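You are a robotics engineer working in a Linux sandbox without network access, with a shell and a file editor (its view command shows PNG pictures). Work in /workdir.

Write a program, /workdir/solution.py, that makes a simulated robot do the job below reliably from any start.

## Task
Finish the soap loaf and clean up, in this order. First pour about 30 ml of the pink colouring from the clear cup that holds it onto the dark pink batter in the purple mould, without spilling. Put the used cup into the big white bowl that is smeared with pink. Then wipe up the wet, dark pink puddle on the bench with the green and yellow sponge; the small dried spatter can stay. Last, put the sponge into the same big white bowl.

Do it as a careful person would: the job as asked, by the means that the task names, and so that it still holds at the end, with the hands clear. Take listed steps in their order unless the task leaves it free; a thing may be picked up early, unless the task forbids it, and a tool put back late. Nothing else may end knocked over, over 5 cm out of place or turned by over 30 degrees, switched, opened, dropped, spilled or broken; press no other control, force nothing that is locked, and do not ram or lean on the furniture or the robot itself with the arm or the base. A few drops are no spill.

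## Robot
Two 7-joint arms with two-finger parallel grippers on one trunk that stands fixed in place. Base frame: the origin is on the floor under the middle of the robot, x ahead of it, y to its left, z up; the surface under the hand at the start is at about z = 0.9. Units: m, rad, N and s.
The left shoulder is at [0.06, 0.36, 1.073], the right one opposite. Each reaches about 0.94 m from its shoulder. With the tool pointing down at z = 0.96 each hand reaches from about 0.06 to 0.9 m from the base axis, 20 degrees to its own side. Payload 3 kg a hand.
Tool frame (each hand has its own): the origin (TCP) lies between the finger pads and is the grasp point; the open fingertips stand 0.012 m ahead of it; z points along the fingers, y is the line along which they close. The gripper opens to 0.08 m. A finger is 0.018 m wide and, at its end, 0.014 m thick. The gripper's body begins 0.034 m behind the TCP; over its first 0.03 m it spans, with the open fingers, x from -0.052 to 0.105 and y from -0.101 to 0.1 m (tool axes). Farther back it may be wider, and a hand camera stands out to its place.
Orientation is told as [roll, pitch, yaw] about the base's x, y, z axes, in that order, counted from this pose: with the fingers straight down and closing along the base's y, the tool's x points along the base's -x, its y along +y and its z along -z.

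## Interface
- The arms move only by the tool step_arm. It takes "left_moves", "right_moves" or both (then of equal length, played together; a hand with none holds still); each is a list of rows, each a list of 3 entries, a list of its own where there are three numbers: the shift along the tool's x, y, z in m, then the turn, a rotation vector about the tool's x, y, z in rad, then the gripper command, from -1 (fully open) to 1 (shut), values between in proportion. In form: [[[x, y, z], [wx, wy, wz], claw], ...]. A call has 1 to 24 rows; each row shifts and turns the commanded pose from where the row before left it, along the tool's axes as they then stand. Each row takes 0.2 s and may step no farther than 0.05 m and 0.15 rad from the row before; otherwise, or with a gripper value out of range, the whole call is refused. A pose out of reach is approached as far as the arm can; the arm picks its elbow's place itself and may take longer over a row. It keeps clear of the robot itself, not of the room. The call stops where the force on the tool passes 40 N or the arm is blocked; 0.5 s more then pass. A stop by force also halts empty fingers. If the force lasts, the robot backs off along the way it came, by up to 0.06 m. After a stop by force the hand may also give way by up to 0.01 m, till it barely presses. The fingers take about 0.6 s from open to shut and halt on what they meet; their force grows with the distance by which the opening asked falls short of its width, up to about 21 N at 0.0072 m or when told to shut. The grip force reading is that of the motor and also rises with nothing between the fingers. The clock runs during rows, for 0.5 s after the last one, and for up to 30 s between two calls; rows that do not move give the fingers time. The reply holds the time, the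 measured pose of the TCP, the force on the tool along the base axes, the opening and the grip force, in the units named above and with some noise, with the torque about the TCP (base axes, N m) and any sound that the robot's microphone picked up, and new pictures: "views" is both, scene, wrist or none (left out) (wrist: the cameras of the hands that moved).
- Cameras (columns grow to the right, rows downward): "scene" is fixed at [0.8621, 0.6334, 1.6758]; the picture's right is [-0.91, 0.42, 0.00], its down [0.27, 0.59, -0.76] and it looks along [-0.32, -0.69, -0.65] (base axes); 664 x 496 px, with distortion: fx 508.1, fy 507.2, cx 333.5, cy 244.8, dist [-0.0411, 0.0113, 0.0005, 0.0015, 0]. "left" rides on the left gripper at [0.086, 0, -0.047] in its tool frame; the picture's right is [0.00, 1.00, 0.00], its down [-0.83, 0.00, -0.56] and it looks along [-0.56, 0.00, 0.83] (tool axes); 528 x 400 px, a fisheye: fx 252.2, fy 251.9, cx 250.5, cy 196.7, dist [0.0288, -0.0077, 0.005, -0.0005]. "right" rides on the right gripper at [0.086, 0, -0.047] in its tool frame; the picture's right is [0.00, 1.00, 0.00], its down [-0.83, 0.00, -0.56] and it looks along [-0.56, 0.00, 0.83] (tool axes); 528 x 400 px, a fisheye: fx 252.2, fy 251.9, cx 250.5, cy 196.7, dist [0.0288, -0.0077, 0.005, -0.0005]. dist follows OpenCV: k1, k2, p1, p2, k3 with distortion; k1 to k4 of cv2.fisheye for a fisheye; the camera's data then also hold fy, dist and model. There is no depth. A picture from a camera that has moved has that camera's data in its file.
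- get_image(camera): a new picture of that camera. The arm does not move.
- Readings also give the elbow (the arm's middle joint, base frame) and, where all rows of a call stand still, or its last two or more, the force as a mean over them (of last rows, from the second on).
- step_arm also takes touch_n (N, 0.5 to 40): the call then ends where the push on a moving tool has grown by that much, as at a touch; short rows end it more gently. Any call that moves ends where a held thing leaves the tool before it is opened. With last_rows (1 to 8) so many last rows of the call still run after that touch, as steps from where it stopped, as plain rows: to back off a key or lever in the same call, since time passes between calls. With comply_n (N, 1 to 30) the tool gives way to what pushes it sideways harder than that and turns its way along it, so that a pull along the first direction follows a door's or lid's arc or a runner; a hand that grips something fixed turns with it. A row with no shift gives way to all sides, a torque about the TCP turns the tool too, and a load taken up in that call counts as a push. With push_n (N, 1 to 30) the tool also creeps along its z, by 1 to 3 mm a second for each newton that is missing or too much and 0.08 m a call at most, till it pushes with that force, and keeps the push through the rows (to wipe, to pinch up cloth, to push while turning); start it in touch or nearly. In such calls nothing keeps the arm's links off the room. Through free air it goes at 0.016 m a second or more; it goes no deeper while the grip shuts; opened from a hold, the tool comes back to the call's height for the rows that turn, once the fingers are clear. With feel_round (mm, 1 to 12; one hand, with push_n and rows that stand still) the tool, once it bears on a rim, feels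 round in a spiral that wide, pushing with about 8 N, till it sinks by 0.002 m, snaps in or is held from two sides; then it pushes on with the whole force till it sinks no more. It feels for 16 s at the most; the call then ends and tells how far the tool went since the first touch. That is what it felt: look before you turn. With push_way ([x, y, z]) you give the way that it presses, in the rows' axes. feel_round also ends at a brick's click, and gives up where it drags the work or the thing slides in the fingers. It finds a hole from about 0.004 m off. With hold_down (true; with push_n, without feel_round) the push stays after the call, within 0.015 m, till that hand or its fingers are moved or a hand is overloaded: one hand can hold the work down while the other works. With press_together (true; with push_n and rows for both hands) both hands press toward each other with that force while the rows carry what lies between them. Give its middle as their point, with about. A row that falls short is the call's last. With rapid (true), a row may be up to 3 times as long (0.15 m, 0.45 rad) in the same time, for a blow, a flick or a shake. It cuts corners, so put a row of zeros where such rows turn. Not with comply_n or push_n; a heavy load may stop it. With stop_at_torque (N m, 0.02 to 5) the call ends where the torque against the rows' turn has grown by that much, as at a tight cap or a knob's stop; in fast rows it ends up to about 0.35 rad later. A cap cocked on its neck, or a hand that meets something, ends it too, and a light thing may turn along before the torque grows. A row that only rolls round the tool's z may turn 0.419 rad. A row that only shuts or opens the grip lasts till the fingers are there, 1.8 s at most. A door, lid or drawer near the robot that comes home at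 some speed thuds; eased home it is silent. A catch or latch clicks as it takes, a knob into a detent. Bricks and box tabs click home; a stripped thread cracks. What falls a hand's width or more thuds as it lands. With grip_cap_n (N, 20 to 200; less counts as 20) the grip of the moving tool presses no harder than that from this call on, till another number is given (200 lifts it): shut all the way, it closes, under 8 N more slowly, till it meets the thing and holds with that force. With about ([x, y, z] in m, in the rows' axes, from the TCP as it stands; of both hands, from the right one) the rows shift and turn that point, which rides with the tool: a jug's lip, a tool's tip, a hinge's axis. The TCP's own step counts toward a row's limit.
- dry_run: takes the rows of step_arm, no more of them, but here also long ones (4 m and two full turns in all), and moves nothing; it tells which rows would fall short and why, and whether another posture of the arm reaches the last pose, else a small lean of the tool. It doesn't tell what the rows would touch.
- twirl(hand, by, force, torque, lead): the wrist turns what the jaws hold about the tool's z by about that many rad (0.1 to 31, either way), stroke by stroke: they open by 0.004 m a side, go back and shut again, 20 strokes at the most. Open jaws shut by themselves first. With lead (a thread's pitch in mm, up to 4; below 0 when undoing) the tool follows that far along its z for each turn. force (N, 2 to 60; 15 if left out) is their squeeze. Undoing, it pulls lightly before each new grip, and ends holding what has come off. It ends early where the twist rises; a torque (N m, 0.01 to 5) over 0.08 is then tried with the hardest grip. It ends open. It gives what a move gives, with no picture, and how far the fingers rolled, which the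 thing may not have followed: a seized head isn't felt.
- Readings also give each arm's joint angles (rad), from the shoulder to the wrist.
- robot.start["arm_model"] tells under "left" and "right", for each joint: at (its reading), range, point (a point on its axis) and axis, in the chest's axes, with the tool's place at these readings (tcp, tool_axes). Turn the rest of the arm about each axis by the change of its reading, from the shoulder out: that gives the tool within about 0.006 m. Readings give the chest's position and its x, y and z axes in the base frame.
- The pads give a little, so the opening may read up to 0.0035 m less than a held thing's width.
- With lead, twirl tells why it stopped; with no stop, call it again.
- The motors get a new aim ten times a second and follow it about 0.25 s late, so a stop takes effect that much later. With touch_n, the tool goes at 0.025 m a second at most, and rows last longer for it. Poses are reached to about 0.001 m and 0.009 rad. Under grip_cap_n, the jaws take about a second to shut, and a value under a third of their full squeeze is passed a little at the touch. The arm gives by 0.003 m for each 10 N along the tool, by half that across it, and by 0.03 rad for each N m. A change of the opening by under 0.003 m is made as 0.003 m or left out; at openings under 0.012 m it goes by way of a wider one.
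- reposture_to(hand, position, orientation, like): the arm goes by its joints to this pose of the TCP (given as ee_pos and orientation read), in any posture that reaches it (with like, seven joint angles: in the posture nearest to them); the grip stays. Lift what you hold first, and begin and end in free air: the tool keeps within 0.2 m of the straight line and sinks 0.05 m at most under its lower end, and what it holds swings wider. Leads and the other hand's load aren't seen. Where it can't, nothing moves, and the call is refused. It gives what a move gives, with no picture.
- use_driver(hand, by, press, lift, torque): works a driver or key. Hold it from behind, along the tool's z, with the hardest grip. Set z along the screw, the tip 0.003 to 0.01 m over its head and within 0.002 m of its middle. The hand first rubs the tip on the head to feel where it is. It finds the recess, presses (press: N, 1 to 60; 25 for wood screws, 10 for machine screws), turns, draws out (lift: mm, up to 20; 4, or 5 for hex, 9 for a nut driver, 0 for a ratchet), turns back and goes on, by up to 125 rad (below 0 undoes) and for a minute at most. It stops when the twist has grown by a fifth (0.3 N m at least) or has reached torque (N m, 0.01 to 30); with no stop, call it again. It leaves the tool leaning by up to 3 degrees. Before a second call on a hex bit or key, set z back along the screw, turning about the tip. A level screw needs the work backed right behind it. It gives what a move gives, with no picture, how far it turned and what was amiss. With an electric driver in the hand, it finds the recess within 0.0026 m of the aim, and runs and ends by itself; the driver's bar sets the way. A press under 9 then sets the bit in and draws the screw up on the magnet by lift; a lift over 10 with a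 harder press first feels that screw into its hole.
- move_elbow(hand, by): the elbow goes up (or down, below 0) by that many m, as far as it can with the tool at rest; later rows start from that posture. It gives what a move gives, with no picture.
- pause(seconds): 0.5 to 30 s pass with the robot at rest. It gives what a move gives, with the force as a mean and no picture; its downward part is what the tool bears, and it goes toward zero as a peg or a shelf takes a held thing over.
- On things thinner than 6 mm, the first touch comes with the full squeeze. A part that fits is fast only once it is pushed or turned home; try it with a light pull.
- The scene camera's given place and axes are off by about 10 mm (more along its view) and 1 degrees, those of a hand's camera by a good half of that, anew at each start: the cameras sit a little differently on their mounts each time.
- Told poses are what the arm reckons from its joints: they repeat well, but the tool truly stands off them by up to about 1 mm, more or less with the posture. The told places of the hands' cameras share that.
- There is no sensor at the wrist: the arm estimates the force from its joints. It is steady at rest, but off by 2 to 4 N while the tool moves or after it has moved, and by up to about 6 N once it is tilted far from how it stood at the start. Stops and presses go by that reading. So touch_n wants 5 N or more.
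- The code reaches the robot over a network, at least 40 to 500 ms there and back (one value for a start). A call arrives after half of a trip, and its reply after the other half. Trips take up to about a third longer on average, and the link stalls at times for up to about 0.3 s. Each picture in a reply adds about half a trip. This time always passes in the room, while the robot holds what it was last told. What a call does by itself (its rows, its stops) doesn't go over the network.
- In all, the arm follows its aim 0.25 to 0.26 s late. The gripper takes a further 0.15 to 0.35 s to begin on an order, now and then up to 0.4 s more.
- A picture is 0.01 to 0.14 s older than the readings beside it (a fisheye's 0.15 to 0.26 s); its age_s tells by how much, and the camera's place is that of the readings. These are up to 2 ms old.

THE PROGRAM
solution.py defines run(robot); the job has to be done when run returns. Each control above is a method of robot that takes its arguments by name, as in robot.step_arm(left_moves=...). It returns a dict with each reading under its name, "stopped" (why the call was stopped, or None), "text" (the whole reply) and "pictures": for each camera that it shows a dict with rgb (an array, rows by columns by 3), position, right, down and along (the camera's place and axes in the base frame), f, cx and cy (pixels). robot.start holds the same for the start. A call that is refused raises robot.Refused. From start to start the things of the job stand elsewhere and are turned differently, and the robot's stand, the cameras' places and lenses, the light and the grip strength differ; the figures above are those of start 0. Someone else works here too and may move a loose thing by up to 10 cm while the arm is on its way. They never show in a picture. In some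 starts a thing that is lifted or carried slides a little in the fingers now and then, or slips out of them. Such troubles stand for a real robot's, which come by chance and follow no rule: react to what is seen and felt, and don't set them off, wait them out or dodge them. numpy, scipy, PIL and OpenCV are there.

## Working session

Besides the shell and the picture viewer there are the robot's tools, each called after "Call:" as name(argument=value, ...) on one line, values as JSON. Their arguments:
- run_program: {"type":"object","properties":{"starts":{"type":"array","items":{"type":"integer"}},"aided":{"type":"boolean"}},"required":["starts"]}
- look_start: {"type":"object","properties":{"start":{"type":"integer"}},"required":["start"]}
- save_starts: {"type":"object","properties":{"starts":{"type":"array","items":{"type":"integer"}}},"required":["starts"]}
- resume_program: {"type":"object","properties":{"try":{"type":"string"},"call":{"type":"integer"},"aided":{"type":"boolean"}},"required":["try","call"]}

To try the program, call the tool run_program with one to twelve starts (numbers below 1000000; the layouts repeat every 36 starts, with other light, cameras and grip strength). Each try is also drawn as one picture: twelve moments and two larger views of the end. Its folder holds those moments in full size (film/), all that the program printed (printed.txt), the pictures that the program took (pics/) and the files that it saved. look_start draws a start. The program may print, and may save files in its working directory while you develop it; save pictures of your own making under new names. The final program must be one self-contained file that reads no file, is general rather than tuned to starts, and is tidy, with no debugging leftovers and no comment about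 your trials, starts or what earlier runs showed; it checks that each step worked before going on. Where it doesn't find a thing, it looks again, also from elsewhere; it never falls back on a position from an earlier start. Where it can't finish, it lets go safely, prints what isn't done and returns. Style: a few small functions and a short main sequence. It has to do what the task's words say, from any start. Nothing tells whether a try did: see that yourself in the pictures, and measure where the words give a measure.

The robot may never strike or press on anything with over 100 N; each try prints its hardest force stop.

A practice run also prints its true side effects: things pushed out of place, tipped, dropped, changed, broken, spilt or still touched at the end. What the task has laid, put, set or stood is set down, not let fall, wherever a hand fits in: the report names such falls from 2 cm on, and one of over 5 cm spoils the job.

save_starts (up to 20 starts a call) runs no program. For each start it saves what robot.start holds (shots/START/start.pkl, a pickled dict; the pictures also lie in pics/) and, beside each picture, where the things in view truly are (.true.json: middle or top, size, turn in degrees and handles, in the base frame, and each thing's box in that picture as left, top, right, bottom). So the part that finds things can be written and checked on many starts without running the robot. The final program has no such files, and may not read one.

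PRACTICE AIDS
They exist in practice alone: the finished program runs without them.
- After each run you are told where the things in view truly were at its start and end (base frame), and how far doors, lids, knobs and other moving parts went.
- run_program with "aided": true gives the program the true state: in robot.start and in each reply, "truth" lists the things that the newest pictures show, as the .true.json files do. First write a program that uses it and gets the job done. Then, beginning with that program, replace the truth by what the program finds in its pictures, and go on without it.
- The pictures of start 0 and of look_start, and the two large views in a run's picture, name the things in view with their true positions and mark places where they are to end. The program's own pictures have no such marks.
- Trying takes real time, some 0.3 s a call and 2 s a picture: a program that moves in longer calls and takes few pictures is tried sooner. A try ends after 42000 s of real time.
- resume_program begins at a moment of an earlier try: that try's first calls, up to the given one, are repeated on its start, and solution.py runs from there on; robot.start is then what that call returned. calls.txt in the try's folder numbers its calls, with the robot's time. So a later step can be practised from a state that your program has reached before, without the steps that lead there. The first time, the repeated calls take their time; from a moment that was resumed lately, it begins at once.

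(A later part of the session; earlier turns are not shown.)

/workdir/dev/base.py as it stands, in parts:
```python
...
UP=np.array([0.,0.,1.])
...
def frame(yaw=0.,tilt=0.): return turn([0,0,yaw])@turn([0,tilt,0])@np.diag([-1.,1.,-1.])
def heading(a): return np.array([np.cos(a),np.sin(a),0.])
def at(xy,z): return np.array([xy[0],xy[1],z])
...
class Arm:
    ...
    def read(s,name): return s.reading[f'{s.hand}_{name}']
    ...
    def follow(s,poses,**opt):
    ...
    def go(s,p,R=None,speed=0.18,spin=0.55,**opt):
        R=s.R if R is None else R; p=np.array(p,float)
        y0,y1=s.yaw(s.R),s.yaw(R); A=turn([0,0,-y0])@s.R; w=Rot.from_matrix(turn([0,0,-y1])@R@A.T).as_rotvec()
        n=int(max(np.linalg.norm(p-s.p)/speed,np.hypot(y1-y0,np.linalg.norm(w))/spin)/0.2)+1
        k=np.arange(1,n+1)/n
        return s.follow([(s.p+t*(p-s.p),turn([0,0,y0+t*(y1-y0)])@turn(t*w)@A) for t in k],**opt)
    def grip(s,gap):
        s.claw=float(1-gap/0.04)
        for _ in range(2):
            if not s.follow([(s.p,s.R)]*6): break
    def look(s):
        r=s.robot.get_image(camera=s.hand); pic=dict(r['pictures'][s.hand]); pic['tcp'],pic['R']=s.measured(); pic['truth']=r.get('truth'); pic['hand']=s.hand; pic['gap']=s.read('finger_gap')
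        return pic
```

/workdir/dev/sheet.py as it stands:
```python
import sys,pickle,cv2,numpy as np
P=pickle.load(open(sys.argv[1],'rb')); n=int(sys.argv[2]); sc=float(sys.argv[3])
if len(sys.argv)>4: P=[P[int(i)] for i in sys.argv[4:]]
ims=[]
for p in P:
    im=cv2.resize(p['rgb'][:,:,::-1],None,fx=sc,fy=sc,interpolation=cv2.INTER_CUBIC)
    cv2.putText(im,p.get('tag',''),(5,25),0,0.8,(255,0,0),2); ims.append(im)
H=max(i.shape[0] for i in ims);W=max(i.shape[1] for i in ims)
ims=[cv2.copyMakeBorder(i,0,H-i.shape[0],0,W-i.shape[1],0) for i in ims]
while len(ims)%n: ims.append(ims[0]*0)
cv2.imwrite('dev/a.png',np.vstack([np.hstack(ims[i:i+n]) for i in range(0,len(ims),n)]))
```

```bash
cd /workdir; python3 dev/sheet.py runs/009_start23/e.pkl 3 1.1 0 1 2 3 4 5 6 7 8; cp dev/a.png dev/b.png; python3 dev/sheet.py runs/009_start23/e.pkl 3 1.1 9 10 11 12 13 14 15 16 17; tail -30 runs/009_start23/printed.txt | cut -c1-400; cat shots/0/pics/*left.true.json | head -c 5000; ls shots/0 shots/0/pics
```

```text
Lorbit-3.0 120.0 ([0.54, 0.1, 0.939], 0, [0.0551, -0.0009, 0.1318]) gap 0.0799 0.0 q [0.155, -0.141, 0.393, 2.222, 0.066, 1.052, -2.492]
bowl 124.2 ([0.797, 0.189, 0.962], 0, [0.0005, 0.0025, 0.2325]) gap 0.0799 0.2 q [0.044, 0.063, 0.239, 1.88, -0.192, 0.771, -2.752]
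Lnear 129.1 ([0.54, 0.1, 0.939], 0, [-0.0103, -0.0005, 0.0708]) gap 0.0799 0.0 q [0.168, 0.012, 0.344, 2.257, -0.112, 0.752, -2.552]
Lheld 133.5 ([0.54, 0.099, 0.939], 0, [-0.0059, 0.0003, 0.0393]) gap 0.0616 40.5 q [0.168, 0.065, 0.342, 2.285, -0.141, 0.675, -2.527]
Llifted 137.0 ([0.54, 0.1, 1.08], 0, [-0.0052, 0.0004, 0.0387]) gap 0.0616 40.5 q [0.173, -0.113, 0.33, 2.101, -0.033, 1.025, -2.62]
overbowl 140.4 ([0.745, 0.182, 1.081], 0, [-0.0053, -0.0003, 0.0404]) gap 0.0616 40.5 q [0.042, 0.429, 0.293, 1.398, -0.206, 1.216, -2.529]
   STOP left stopped in row 14 (left hand): the force on the tool changed by as much as was asked; the commanded pose now lies on the row's line, as far along as the tool got [0.8162 0.1718 0.991 ] [0.816 0.172 0.985] 0.0616 40.1 148.1
z 0.991
cupin 155.8 ([0.816, 0.171, 0.943], 0, [0.0105, 0.0202, 0.2573]) gap 0.0799 0.1 q [-0.045, 0.063, 0.333, 1.887, -0.204, 0.768, -2.742]
Lsurvey2 163.4 ([0.439, 0.202, 0.916], None, [-0.1343, 0.1527, 0.3386]) gap 0.0799 0.0 q [0.267, 0.077, 0.323, 1.41, 0.215, 1.986, 0.656]
puddle 165.6 None gap 0.0799 0.0 q [0.323, 0.236, 0.333, 1.677, 0.044, 1.405, 0.649]
sp near 172.1 ([0.439, 0.202, 0.916], None, [0.0016, 0.0002, 0.0688]) gap 0.0799 0.2 q [0.339, -0.29, 0.065, 2.628, 0.019, 0.805, -1.772]
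sp lifted 179.7 ([0.439, 0.201, 0.977], None, [0.0006, 0.0002, 0.0128]) gap 0.0382 7.3 q [0.34, -0.298, 0.061, 2.621, 0.019, 0.819, -1.772]
F [-1.4, -0.2, 4.2] [0.3, 5.0, 3.7]
wiped0 197.0 ([0.557, -0.002, 1.066], None, [0.0011, 0.0003, 0.0137]) gap 0.0382 7.4 q [0.344, 0.265, 0.3, 1.695, -0.021, 1.278, 0.642]
F [0.0, 1.1, 4.4] [0.0, -3.5, 3.2]
wiped1 213.6 ([0.556, -0.002, 1.066], None, [0.0016, 0.0004, 0.014]) gap 0.0378 6.8 q [0.319, 0.264, 0.33, 1.7, -0.031, 1.272, 0.654]
F [0.4, 1.3, 3.4] [-0.9, 2.7, 3.8]
wiped2 230.3 ([0.556, -0.003, 1.067], None, [0.0012, 0.0002, 0.0132]) gap 0.0378 7.1 q [0.332, 0.264, 0.314, 1.698, -0.024, 1.272, 0.651]
laid 238.4 ([0.53, 0.1, 0.916], None, [0.0006, 0.0001, 0.1143]) gap 0.0799 0.0 q [0.215, 0.016, 0.293, 2.161, -0.009, 0.969, 0.016]
slant 251.2 ([0.53, 0.1, 0.916], None, [-0.0356, -0.0001, 0.0697]) gap 0.0799 0.1 q [1.824, -0.752, -1.468, 2.595, -2.407, 0.522, -1.356]
hang 262.1 ([0.504, 0.117, 1.101], None, [0.0104, -0.0012, 0.0386]) gap 0.0317 6.1 q [1.953, -0.538, -1.23, 1.997, -0.44, 1.44, -2.264]
sp over 265.7 ([0.746, 0.172, 1.096], None, [0.0104, 0.0004, 0.039]) gap 0.0317 6.6 q [2.848, -0.876, -2.002, 0.953, -0.726, 1.766, -2.581]
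z 0.99
sp in 273.1 ([0.753, 0.172, 0.952], None, [0.009, -0.0004, 0.0389]) gap 0.0317 6.8 q [2.738, -0.977, -2.037, 1.251, -0.796, 1.473, -2.51]
{'name': 'sponge', 'centre': [0.753, 0.172, 0.952], 'corners': [[0.784, 0.142, 0.917], [0.784, 0.202, 0.917], [0.727, 0.196, 0.987], [0.719, 0.155, 0.987]], 'top_z': 1.001}
sp free 275.8 ([0.754, 0.172, 0.952], None, [0.0099, -0.0004, 0.0387]) gap 0.0698 0.1 q [2.737, -0.976, -2.035, 1.253, -0.798, 1.471, -2.508]
{'name': 'sponge', 'centre': [0.754, 0.172, 0.952], 'corners': [[0.784, 0.142, 0.917], [0.784, 0.202, 0.917], [0.723, 0.202, 0.988], [0.723, 0.142, 0.988]], 'top_z': 1.001}
end 280.8 ([0.754, 0.172, 0.953], None, [-0.0407, 0.0186, 0.2222]) gap 0.0698 0.0 q [2.094, -0.476, -1.6, 1.834, -0.805, 0.97, -2.391]
{'name': 'sponge', 'centre': [0.754, 0.172, 0.953], 'corners': [[0.784, 0.142, 0.917], [0.784, 0.202, 0.917], [0.723, 0.202, 0.988], [0.723, 0.142, 0.988]], 'top_z': 1.001} {'name': 'colour cup', 'centre': [0.826, 0.171, 0.943], 'size': [0.075, 0.073, 0.078], 'yaw': 109.0, 'tilt': 0, 'foot_top_z': [0.904, 0.982]} {'name': 'batter bowl', 'centre': [0.803, 0.189, 0.962], 'size': [0.263, 0.191, 0.125
{"time_s": 0.0, "things": [{"name": "colour cup", "centre": [0.619, -0.352, 0.939], "size": [0.075, 0.073, 0.078], "yaw": -110.0, "tilt": 0, "foot_top_z": [0.9, 0.978], "box": [29, 160, 69, 201]}, {"name": "purple soap mould", "centre": [0.893, -0.067, 0.943], "size": [0.077, 0.246, 0.073], "yaw": -94.0, "tilt": 0, "foot_top_z": [0.907, 0.98], "box": [152, 242, 194, 304]}, {"name": "batter bowl", "centre": [0.797, 0.139, 0.962], "size": [0.263, 0.191, 0.125], "yaw": -96.0, "tilt": 0, "foot_top_z": [0.9, 1.025], "box": [196, 213, 315, 293]}, {"name": "sponge", "centre": [0.327, 0.056, 0.916], "corners": [[0.375, 0.032, 0.903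], [0.368, 0.091, 0.903], [0.279, 0.081, 0.917], [0.286, 0.021, 0.903]], "top_z": 0.932, "box": [173, -17, 232, 46]}, {"name": "bottle cap", "centre": [0.811, -0.305, 1.057], "size": [0.015, 0.015, 0.016], "yaw": 0.0, "tilt": 0, "foot_top_z": [1.049, 1.065], "box": [67, 268, 76, 278]}, {"name": "jar lid", "centre": [0.725, -0.399, 1.009], "size": [0.053, 0.053, 0.01], "yaw": -90.0, "tilt": 0, "foot_top_z": [1.004, 1.014], "box": [31, 221, 49, 241]}, {"name": "jar lid", "centre": [0.714, -0.335, 0.983], "size": [0.067, 0.067, 0.014], "yaw": -90.0, "tilt": 0, "foot_top_z": [0.976, 0.99], "box": [48, 210, 74, 235]}, {"name": "gold mica jar", "centre": [0.725, -0.399, 0.995], "size": [0.052, 0.052, 0.03], "yaw": -90.0, "tilt": 0, "foot_top_z": [0.98, 1.01], "box": [36, 216, 53, 234]}, {"name": "jar lid", "centre": [0.726, -0.398, 0.973], "size": [0.058, 0.058, 0.014], "yaw": 80.0, "tilt": 0, "foot_top_z": [0.966, 0.98], "box": [38, 211, 55, 233]}, {"name": "bottle cap", "centre": [0.741, -0.569, 1.093], "size": [0.03, 0.03, 0.014], "yaw": -60.0, "tilt": 0, "foot_top_z": [1.086, 1.1], "box": [-17, 245, -5, 259]}, {"name": "jar lid", "centre": [0.781, -0.413, 0.993], "size": [0.054, 0.054, 0.014], "yaw": -88.0, "tilt": 0, "foot_top_z": [0.986, 1.0], "box": [40, 234, 58, 251]}, {"name": "jar lid", "centre": [0.891, -0.387, 1.06], "size": [0.051, 0.051, 0.01], "yaw": -90.0, "tilt": 0, "foot_top_z": [1.055, 1.065], "box": [53, 281, 72, 297]}, {"name": "sugar jar", "centre": [0.714, -0.335, 0.943], "size": [0.066, 0.066, 0.086], "yaw": -90.0, "tilt": 0, "foot_top_z": [0.9, 0.986], "box": [55, 193, 86, 227]}, {"name": "jar lid", "centre": [0.727, -0.467, 0.973], "size": [0.057, 0.057, 0.014], "yaw": -125.0, "tilt": 0, "foot_top_z": [0.966, 0.98], "box": [23, 212, 38, 230]}, {"name":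 "lotion base bottle", "centre": [0.811, -0.305, 0.981], "size": [0.059, 0.059, 0.162], "yaw": 0.0, "tilt": 0, "foot_top_z": [0.9, 1.061], "box": [61, 221, 109, 280]}, {"name": "jar lid", "centre": [0.78, -0.357, 0.951], "size": [0.054, 0.054, 0.014], "yaw": -162.0, "tilt": 0, "foot_top_z": [0.944, 0.958], "box": [63, 226, 80, 242]}]}shots/0:
pics
start.pkl

shots/0/pics:
000_left.json
000_left.png
000_left.true.json
000_right.json
000_right.png
000_right.true.json
000_scene.json
000_scene.png
000_scene.true.json
```

View /workdir/dev/b.png

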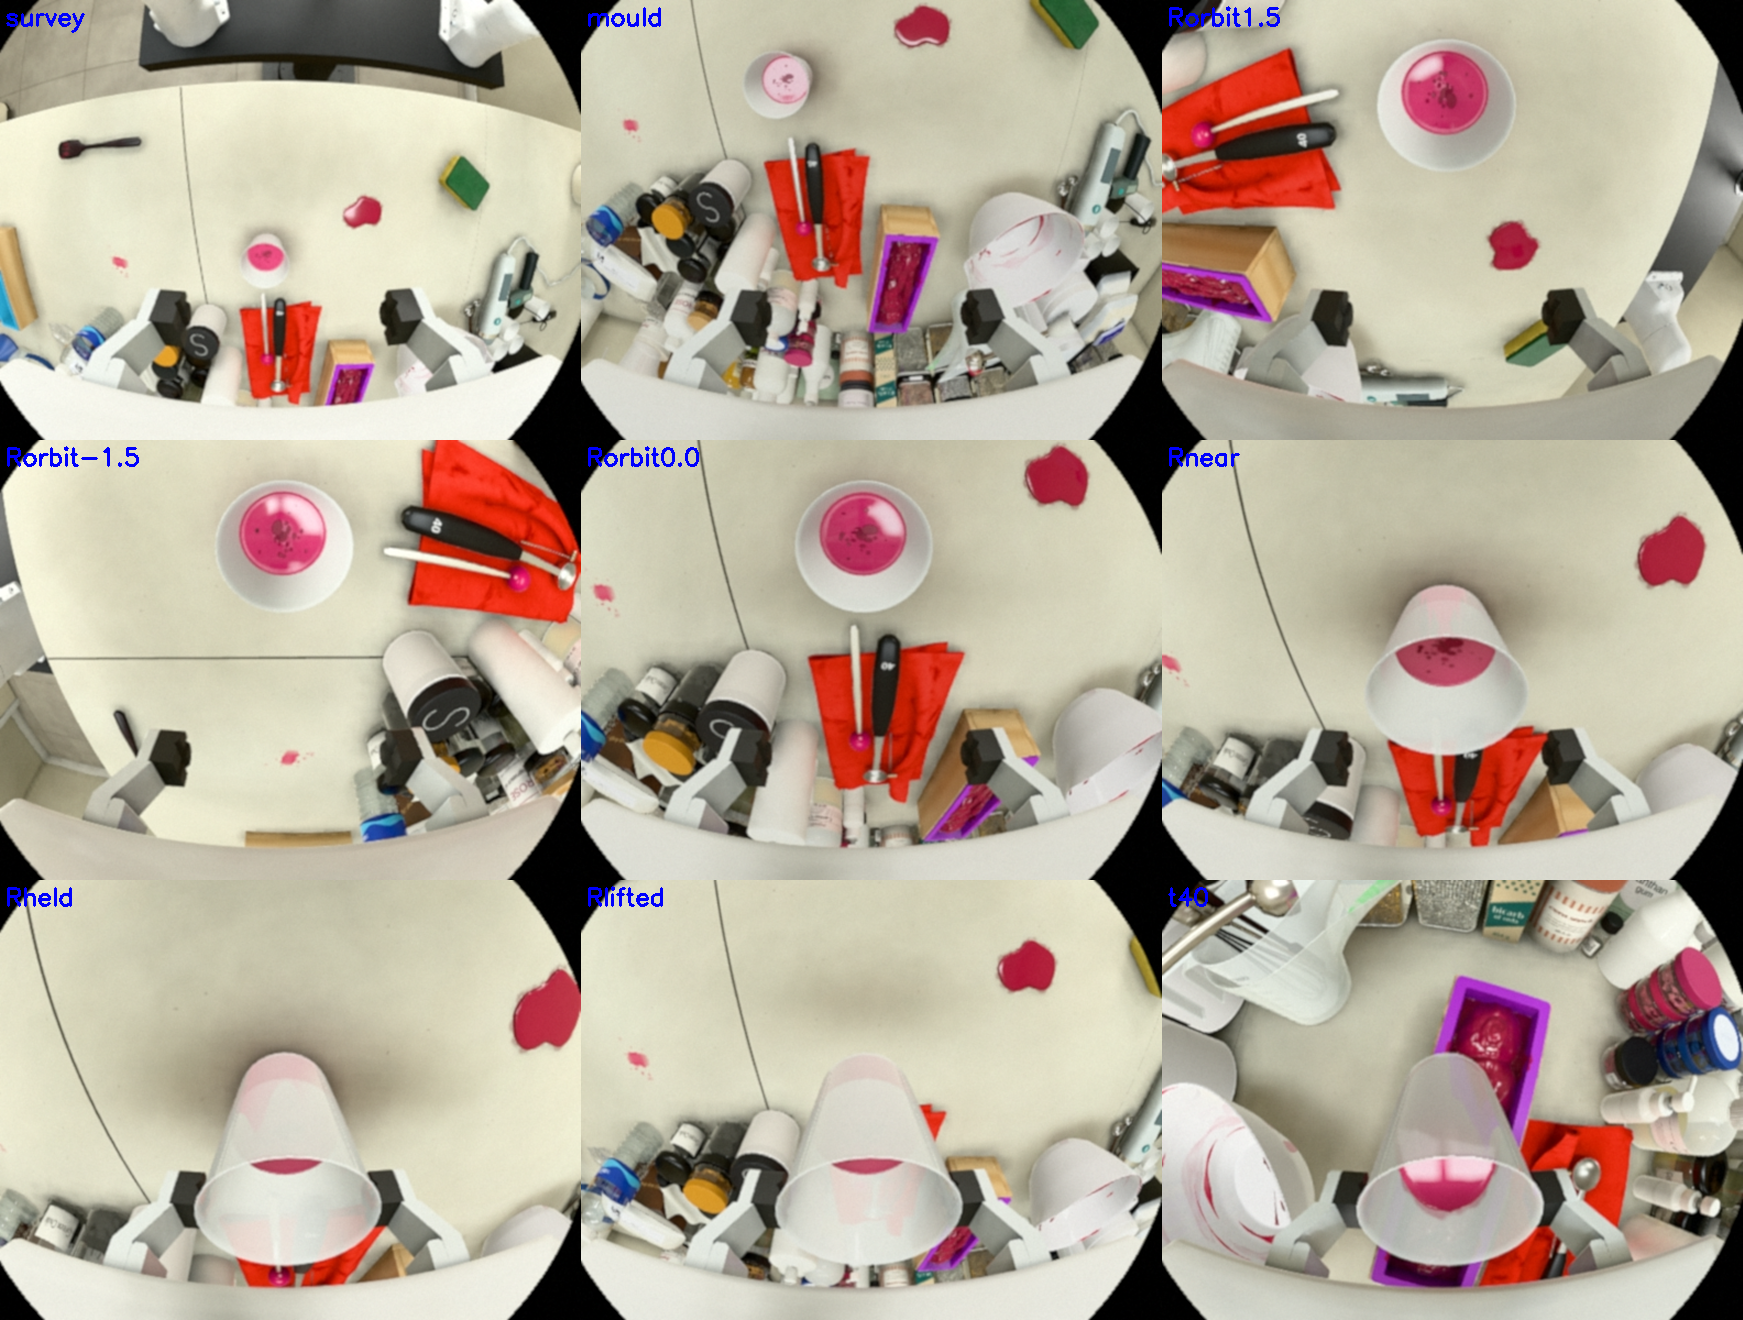

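View /workdir/dev/a.png

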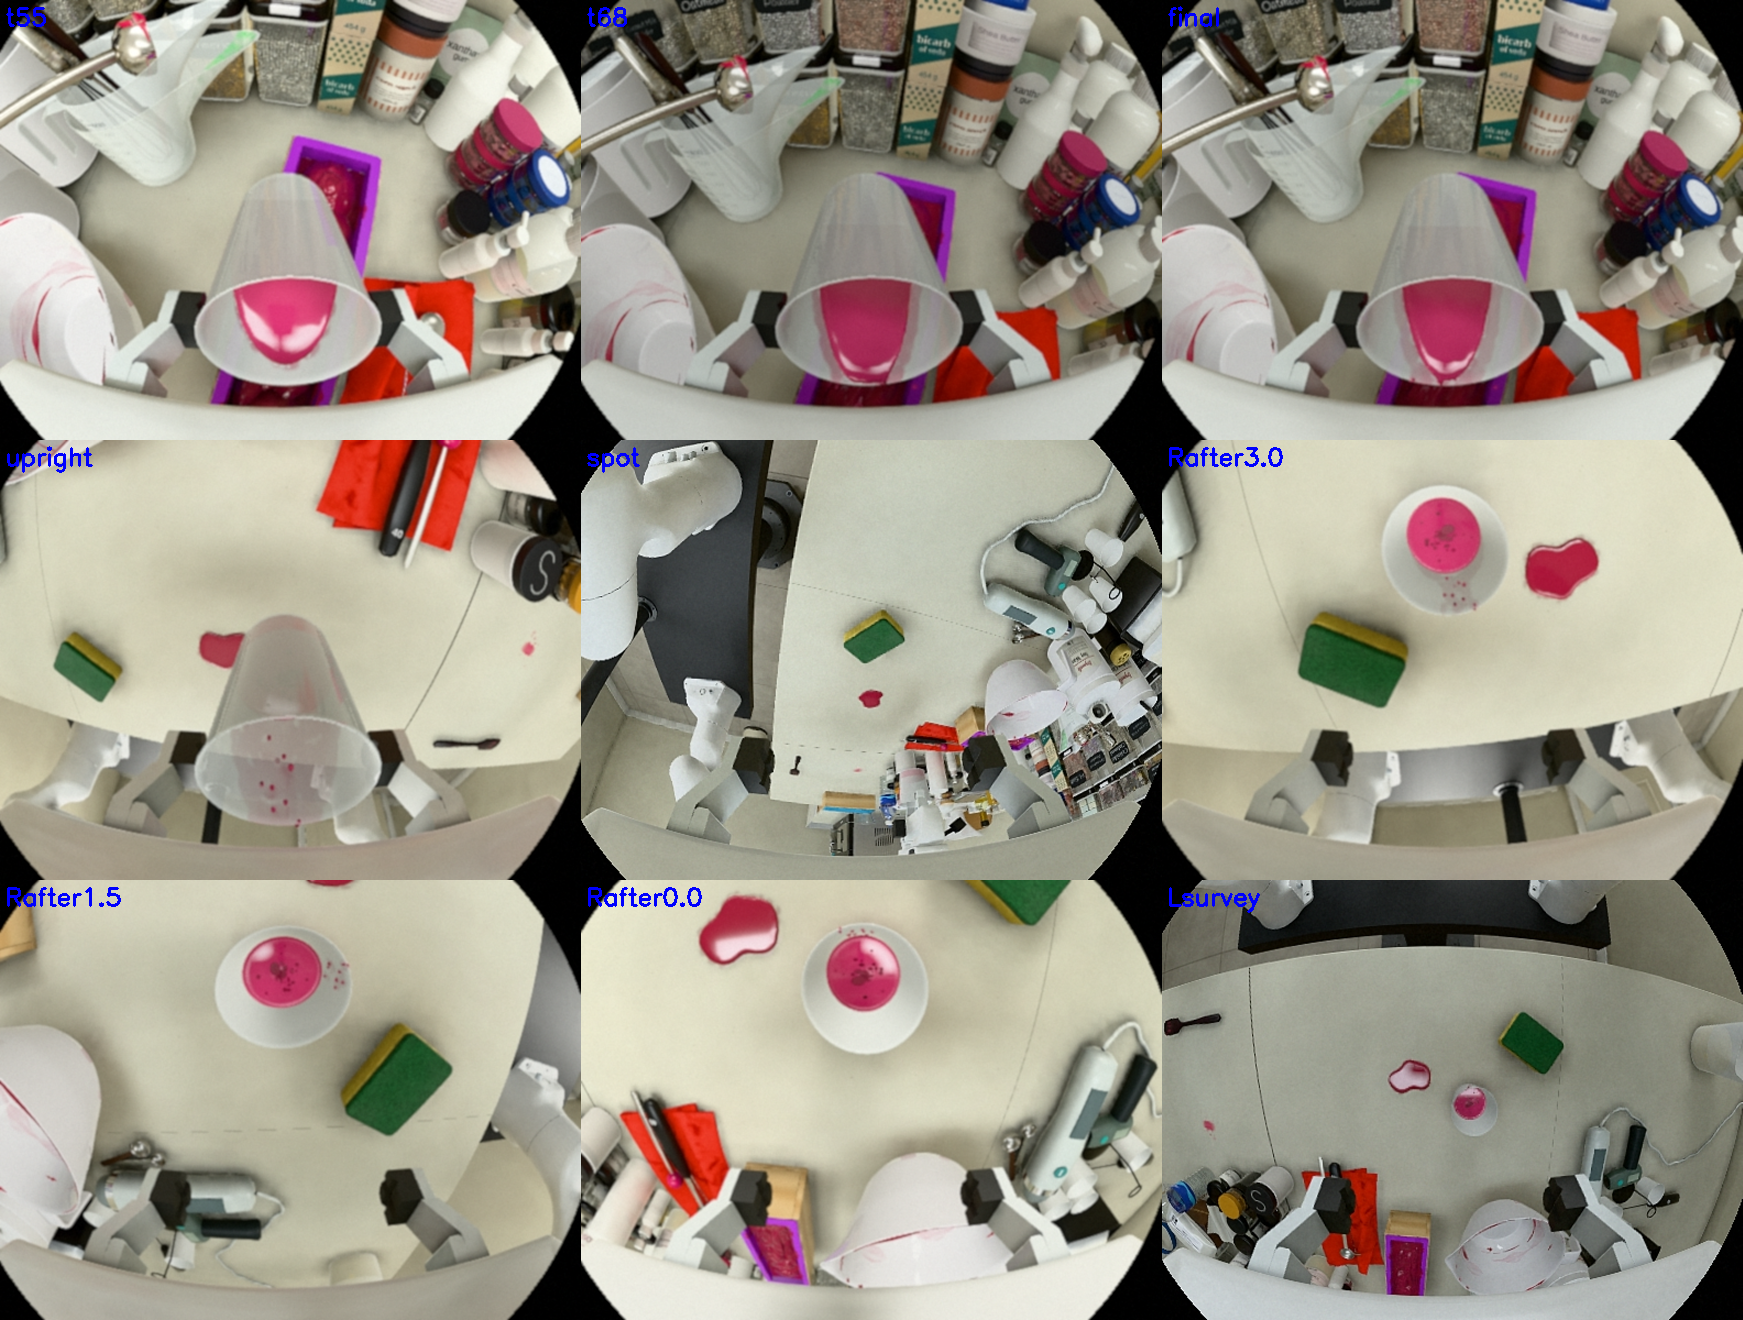

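```bash
cd /workdir; python3 dev/sheet.py runs/009_start23/e.pkl 4 0.85 18 19 20 21 22 23 24 25 26 27 28 29; cp dev/a.png dev/b.png; python3 dev/sheet.py runs/009_start23/e.pkl 4 0.85 30 31 32 33 34 35 36 37 38 39 40 41; python3 - <<'E'
import pickle
for f in ['003_start3/e1','004_start3/e','005_start3/e','005_start4/e','006_start11/e','007_start11/e','008_start11/e']:
    P=pickle.load(open(f'runs/{f}.pkl','rb')); print(f,[(i,p.get('tag')) for i,p in enumerate(P)])
print(P[0].keys())
E
```

```text
003_start3/e1 [(0, None), (1, None), (2, None), (3, None), (4, None), (5, None), (6, None)]
004_start3/e [(0, 'above0'), (1, 'above90'), (2, 'above180'), (3, 'near'), (4, 'around'), (5, 'held'), (6, 'lifted'), (7, 'near mould'), (8, '30'), (9, '40'), (10, '45'), (11, '50'), (12, '54'), (13, '58'), (14, '62'), (15, '66'), (16, '66+3s'), (17, 'back40'), (18, 'back30'), (19, 'upright'), (20, 'after')]
005_start3/e [(0, 'above180'), (1, 'lifted'), (2, '30'), (3, '40'), (4, '45'), (5, '50'), (6, '54'), (7, '58'), (8, '62'), (9, '66'), (10, '66+3s'), (11, 'back40'), (12, 'upright'), (13, 'after')]
005_start4/e [(0, 'above180'), (1, 'lifted'), (2, '30'), (3, '40'), (4, '45'), (5, '50'), (6, '54'), (7, '58'), (8, '62'), (9, '66'), (10, '66+3s'), (11, 'back40'), (12, 'upright'), (13, 'after')]
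006_start11/e [(0, 'above'), (1, 'lifted'), (2, 'over bowl'), (3, 'touch'), (4, 'touch'), (5, 'released'), (6, 'after'), (7, 'after')]
007_start11/e [(0, 'look'), (1, 'around'), (2, 'half'), (3, 'full'), (4, 'lifted'), (5, 'pressed'), (6, 'wiped1'), (7, 'wiped1'), (8, 'look')]
008_start11/e [(0, 'after1'), (1, 'after2'), (2, 'laid'), (3, 'tilted'), (4, 'around'), (5, 'gripped'), (6, 'hanging'), (7, 'hanging'), (8, 'marks')]
dict_keys(['position', 'right', 'down', 'along', 'f', 'cx', 'cy', 'fy', 'dist', 'model', 'age_s', 'rgb', 'tcp', 'R', 'gap', 'truth', 'tag'])Traceback (most recent call last):
  File "/workdir/dev/sheet.py", line 3, in <module>
    if len(sys.argv)>4: P=[P[int(i)] for i in sys.argv[4:]]
                           ~^^^^^^^^
IndexError: list index out of range
```

View /workdir/dev/b.png

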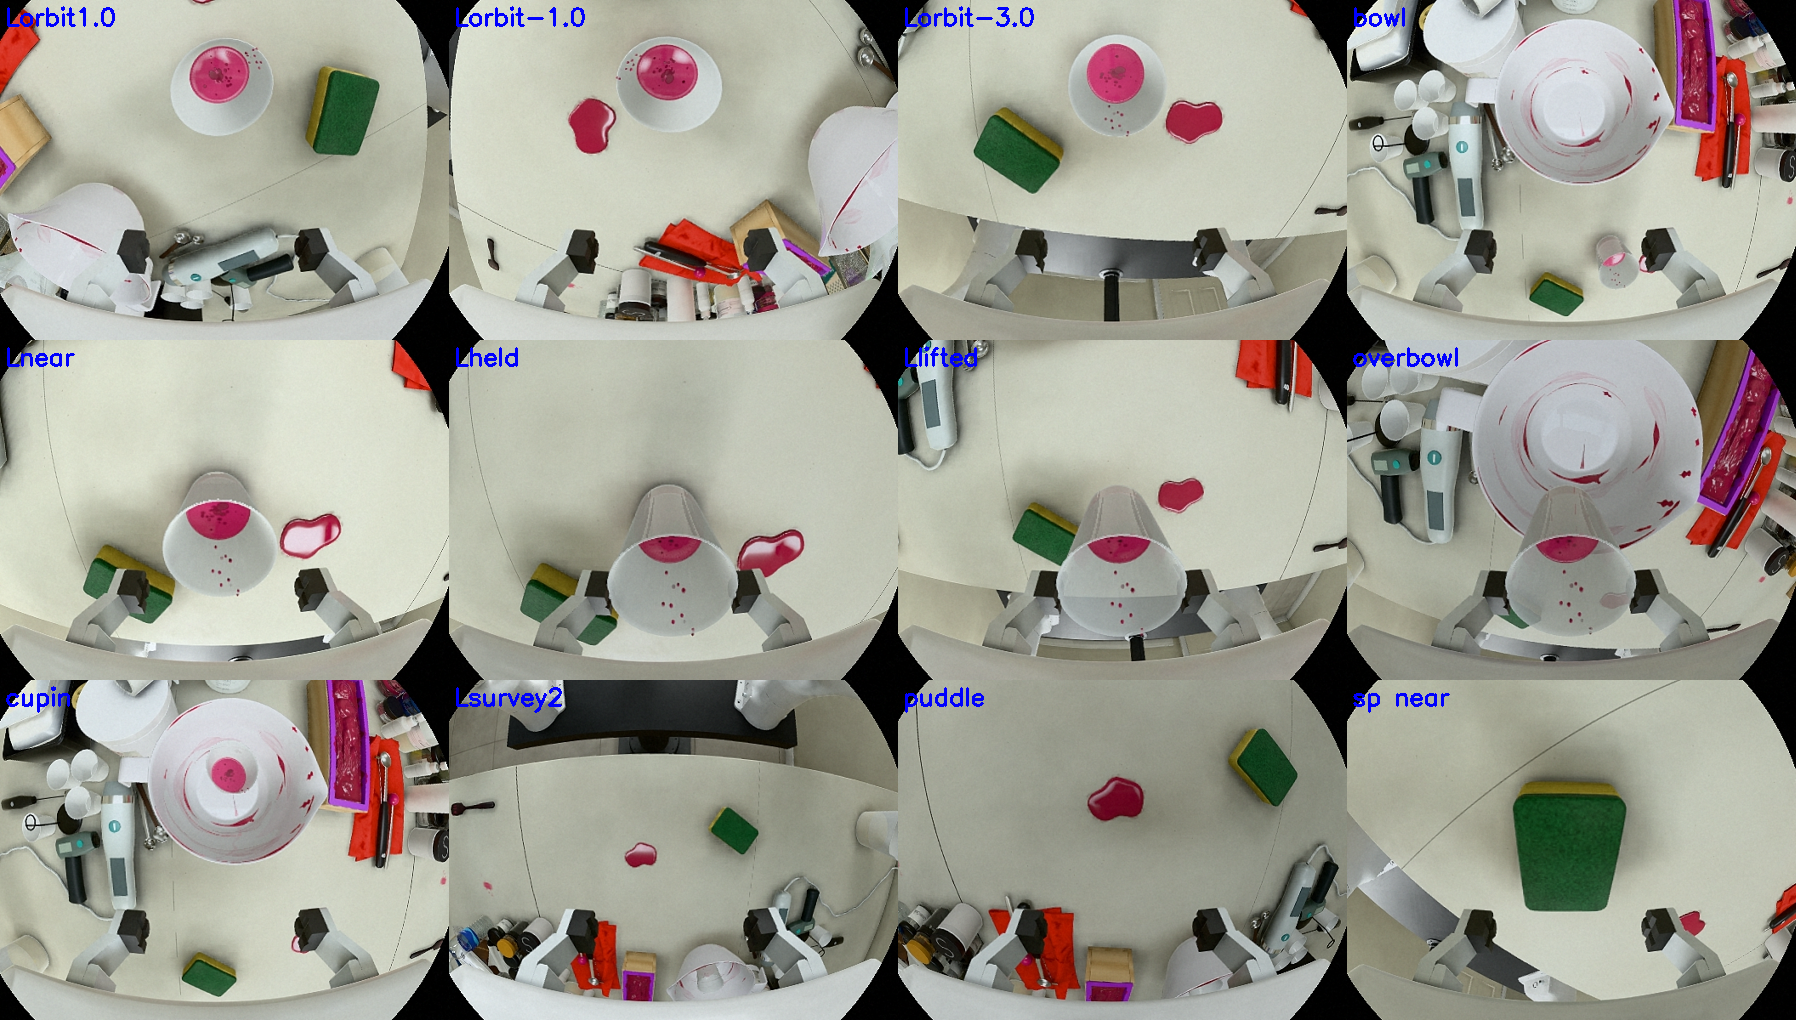

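View /workdir/dev/a.png

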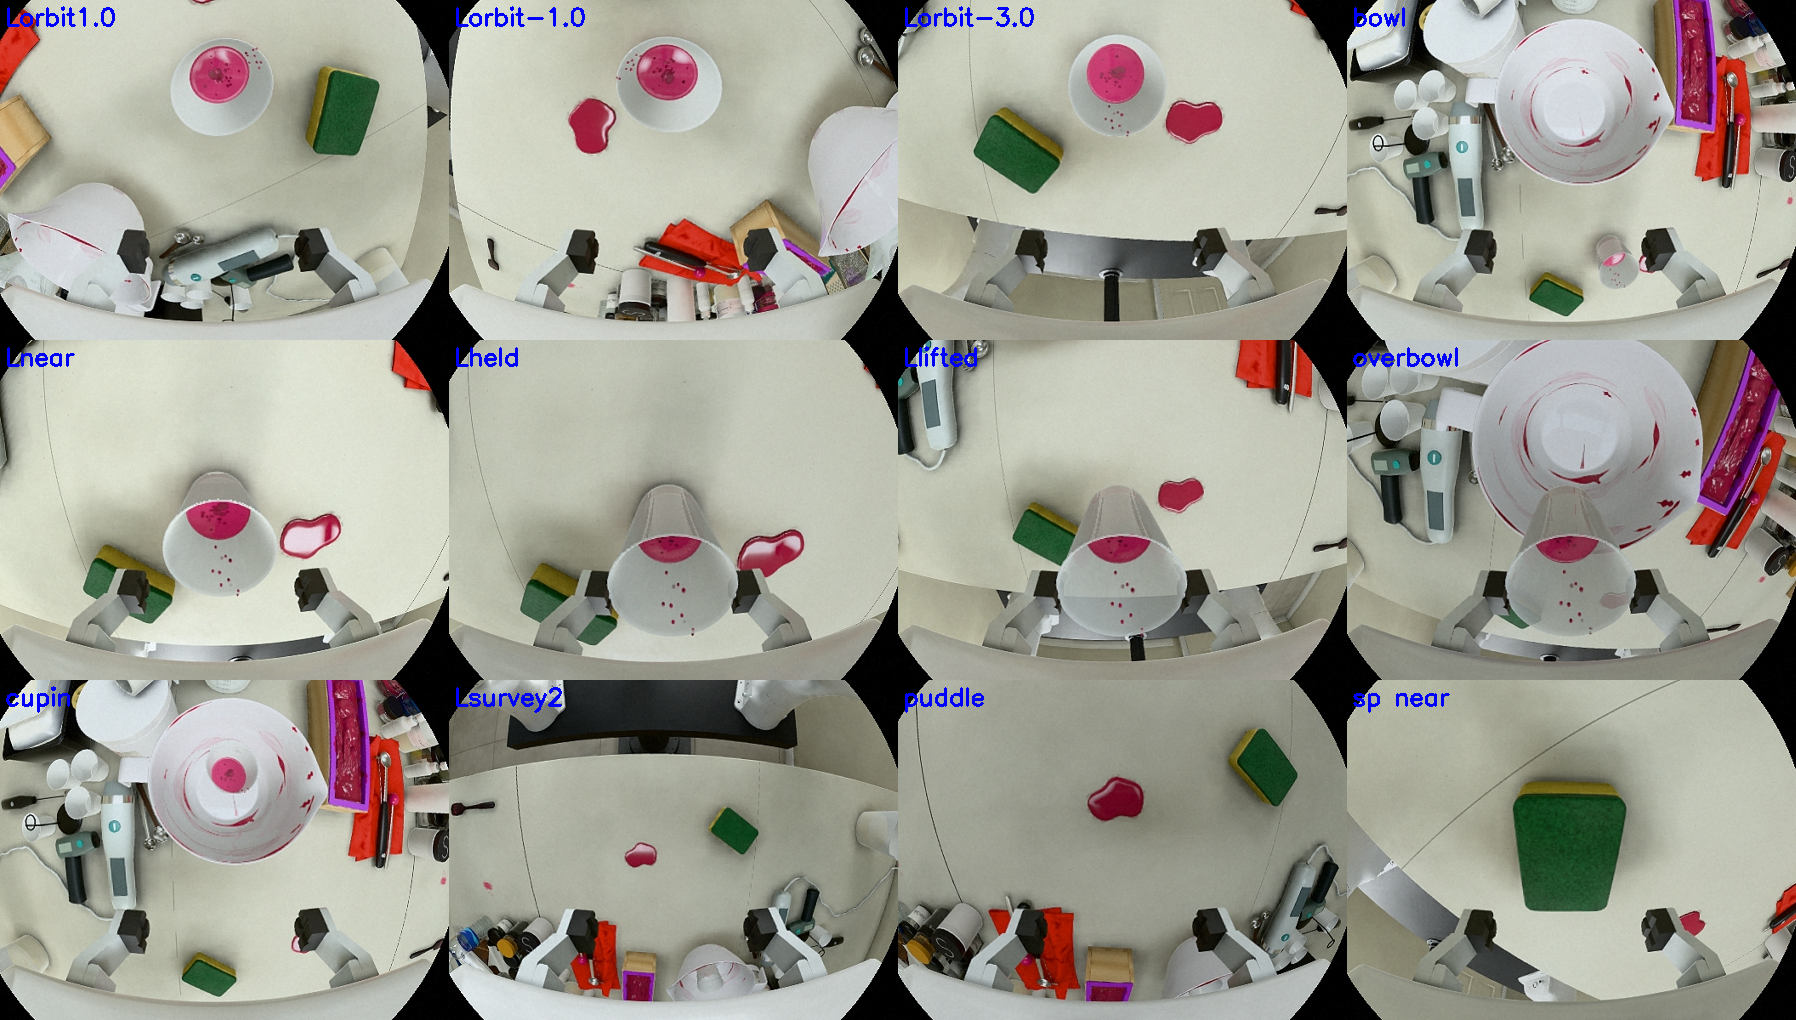

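```bash
cd /workdir; cat > dev/e7.py <<'E'
PICS=[]; KNOWN={}
def snap(A,tag,name=None):
    p=A.look(); p['tag']=tag; PICS.append(p)
    for t in p['truth']: KNOWN[t['name']]=t
    p['known']=dict(KNOWN)
    t=KNOWN.get(name)
    print(tag,A.reading['t'],t and (t['centre'],t.get('tilt'),np.round(p['R'].T@(np.array(t['centre'])-p['tcp']),4).tolist()),'gap',p['gap'],A.read('gripper_force'),'q',A.read('joint angles'))
    return t and np.array(t['centre'])
def sponge_yaw():
    C=np.array(KNOWN['sponge']['corners'])[:,:2]; d=max([C[1]-C[0],C[2]-C[1]],key=np.linalg.norm); return np.arctan2(d[1],d[0])
CUP='colour cup'
def orbit(A,c,tag,yaws):
    for yaw in yaws:
        A.go(at(c,1.07)+0.042*heading(yaw),frame(yaw),spin=0.7); c=snap(A,f'{tag}{yaw:.1f}',CUP)
    return c
def take_cup(A,c,R,depth,tag):
    for k in range(4):
        for j in range(3):
            A.go(at(c,1.06),R); A.go(at(c,1.01),R); c2=snap(A,tag+'near',CUP)
            if np.linalg.norm(c2-c)<0.002: break
            c=c2; print('MOVED'); A.go(A.p+0.06*UP)
        A.go(at(c,0.978-depth),speed=0.04,touch_n=8)
        A.claw=1.; A.follow([(A.p,A.R)]*10,grip_cap_n=20); print(A.reading['text']); snap(A,tag+'held',CUP)
        why=A.go(A.p+0.03*UP,speed=0.04) or A.go(A.p+0.11*UP,speed=0.08)
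        if not why: snap(A,tag+'lifted',CUP); return
        A.grip(0.08); A.go(at(A.p,1.1)); c=snap(A,tag+'slipped',CUP)
def run(robot):
    try: job(robot)
    finally: pickle.dump(PICS,open('e.pkl','wb'))
def job(robot):
    for t in robot.start['truth']: KNOWN[t['name']]=t
    rng=np.random.default_rng(int(robot.start['pictures']['scene']['rgb'].sum()))
    L,R=Arm(robot,'left'),Arm(robot,'right')
    m=np.array(KNOWN['purple soap mould']['centre']); b=np.array(KNOWN['batter bowl']['centre'])+[-0.002,-0.017,0]
    L.go([0.35,0.42,1.25],frame(-1.3,-0.2))
    R.go([0.62,-0.06,1.25],frame(0,0)); m=snap(R,'mould','purple soap mould')
    R.go([0.47,-0.15,1.28],frame(0,0.45)); c=snap(R,'survey',CUP); c0=c
    c=orbit(R,c,'Rorbit',(-1.6,1.6,0))
    take_cup(R,c,frame(0),0.008,'R')
    R.go(at(m,1.13)-[0.3,0.03,0],frame(np.pi+0.2),speed=0.1); snap(R,'flipped',CUP)
    ax=heading(np.radians(-4))
    def pose(t):
        F=frame(np.pi+0.2,t); lip=at(m-0.048*ax,0.995+max(0.078*np.cos(t),0.04))
        return lip-F@[-0.036,0,-0.008],F
    p,F=pose(np.radians(35)); R.go(p+[-0.03,0,0.03],F,speed=0.08,spin=0.25); snap(R,'pre',CUP); R.go(p,speed=0.05)
    final=int(rng.integers(62,74)); print('FINAL',final)
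    for a,z in ((35,50),(50,final)):
        R.follow([pose(np.radians(t)) for t in np.linspace(a,z,(z-a)*(1 if a<50 else 2)+1)[1:]]); snap(R,f't{z}',CUP)
    R.reading=robot.pause(seconds=4); snap(R,'final',CUP)
    R.follow([pose(np.radians(t)) for t in np.linspace(final,35,14)[1:]])
    R.go(p+[-0.03,0,0.03],speed=0.05); R.go(at(m,1.13)-[0.28,0.03,0],frame(np.pi+0.2),speed=0.08,spin=0.25); snap(R,'upright',CUP)
    snap(L,'spot'); sp=np.array(KNOWN['sponge']['centre']); pud=m+[-0.392,0.015,0]
    spot=max(([m[0]-dx,y] for dx in (0.35,0.4,0.45) for y in np.arange(-0.2,0.15,0.02)),key=lambda q:min(np.linalg.norm(q-sp[:2]),np.linalg.norm(q-pud[:2])+0.03,0.14)-0.1*abs(q[1]))
    R.go(at(spot,1.1),speed=0.1); R.go(at(spot,0.99),speed=0.08); R.go(at(spot,0.962),speed=0.015,touch_n=5); R.grip(0.08); R.go(at(spot,1.07),speed=0.08)
    c=orbit(R,spot,'Rafter',(3.0,))
    R.go(at(R.p,1.2)); R.go([0.35,-0.5,1.25],frame(1.3,-0.2))
    L.go([0.55,0.13,1.28],frame(0,0)); b=snap(L,'Lbowl','batter bowl')+[-0.002,-0.017,0]
    L.go([0.45,0.05,1.28],frame(0,0.45)); c=snap(L,'Lsurvey',CUP)
    c=orbit(L,c,'Lorbit',(0.1,-1.5,-3.1))
    take_cup(L,c,frame(np.pi,0.14),0.0,'L')
    L.go(at(b,1.13)-[0.09,-0.01,0],frame(np.pi+0.25,0.14),speed=0.1); b=snap(L,'overbowl','batter bowl')+[-0.002,-0.017,0]
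    L.go(at(b,1.12)-[0.03,0,0],speed=0.1); L.go(at(b,1.06),speed=0.06); L.go(at(b,1.025)+[0.021,0,0],speed=0.05); L.go(at(L.p,0.985),speed=0.015,touch_n=5); print('z',L.p[2]); L.grip(0.08)
    L.go(at(L.p,1.03),speed=0.05); L.go(at(b,1.12)-[0.06,-0.02,0],speed=0.1); L.go(at(b,1.17)-[0.1,-0.02,0],frame(np.pi,0.45)); snap(L,'cupin',CUP)
    L.go([0.45,0.05,1.28],frame(0,0.45),spin=0.7); s=snap(L,'Lsurvey2','sponge')
    L.go(at(pud,1.08)+[0.06,0,0],frame(0,0.1)); snap(L,'puddle')
    a=(sponge_yaw()+np.pi/2+0.6)%np.pi-np.pi/2-0.6
    L.go(at(s,1.1),frame(a)); s=snap(L,'sp above','sponge')
    lay=np.array([m[0]-0.38,0.12]); a=rng.choice([0.3,0.6,0.9,1.2]); print('A',a)
    L.go(at(lay,1.1),frame(a-np.pi)); print(L.read('joint angles'))
    L.go(at(lay,0.985),frame(a-np.pi,np.radians(55))); print(L.read('joint angles'),L.read('elbow'))
    L.go(at(lay,1.14),frame(np.pi,-0.1),speed=0.1); print(L.read('joint angles'))
    L.go(at(b,1.135)-[0.055,0,0],speed=0.1); snap(L,'sp over')
E
cat dev/base.py dev/e7.py > solution.py
```

```text
(no output)
```

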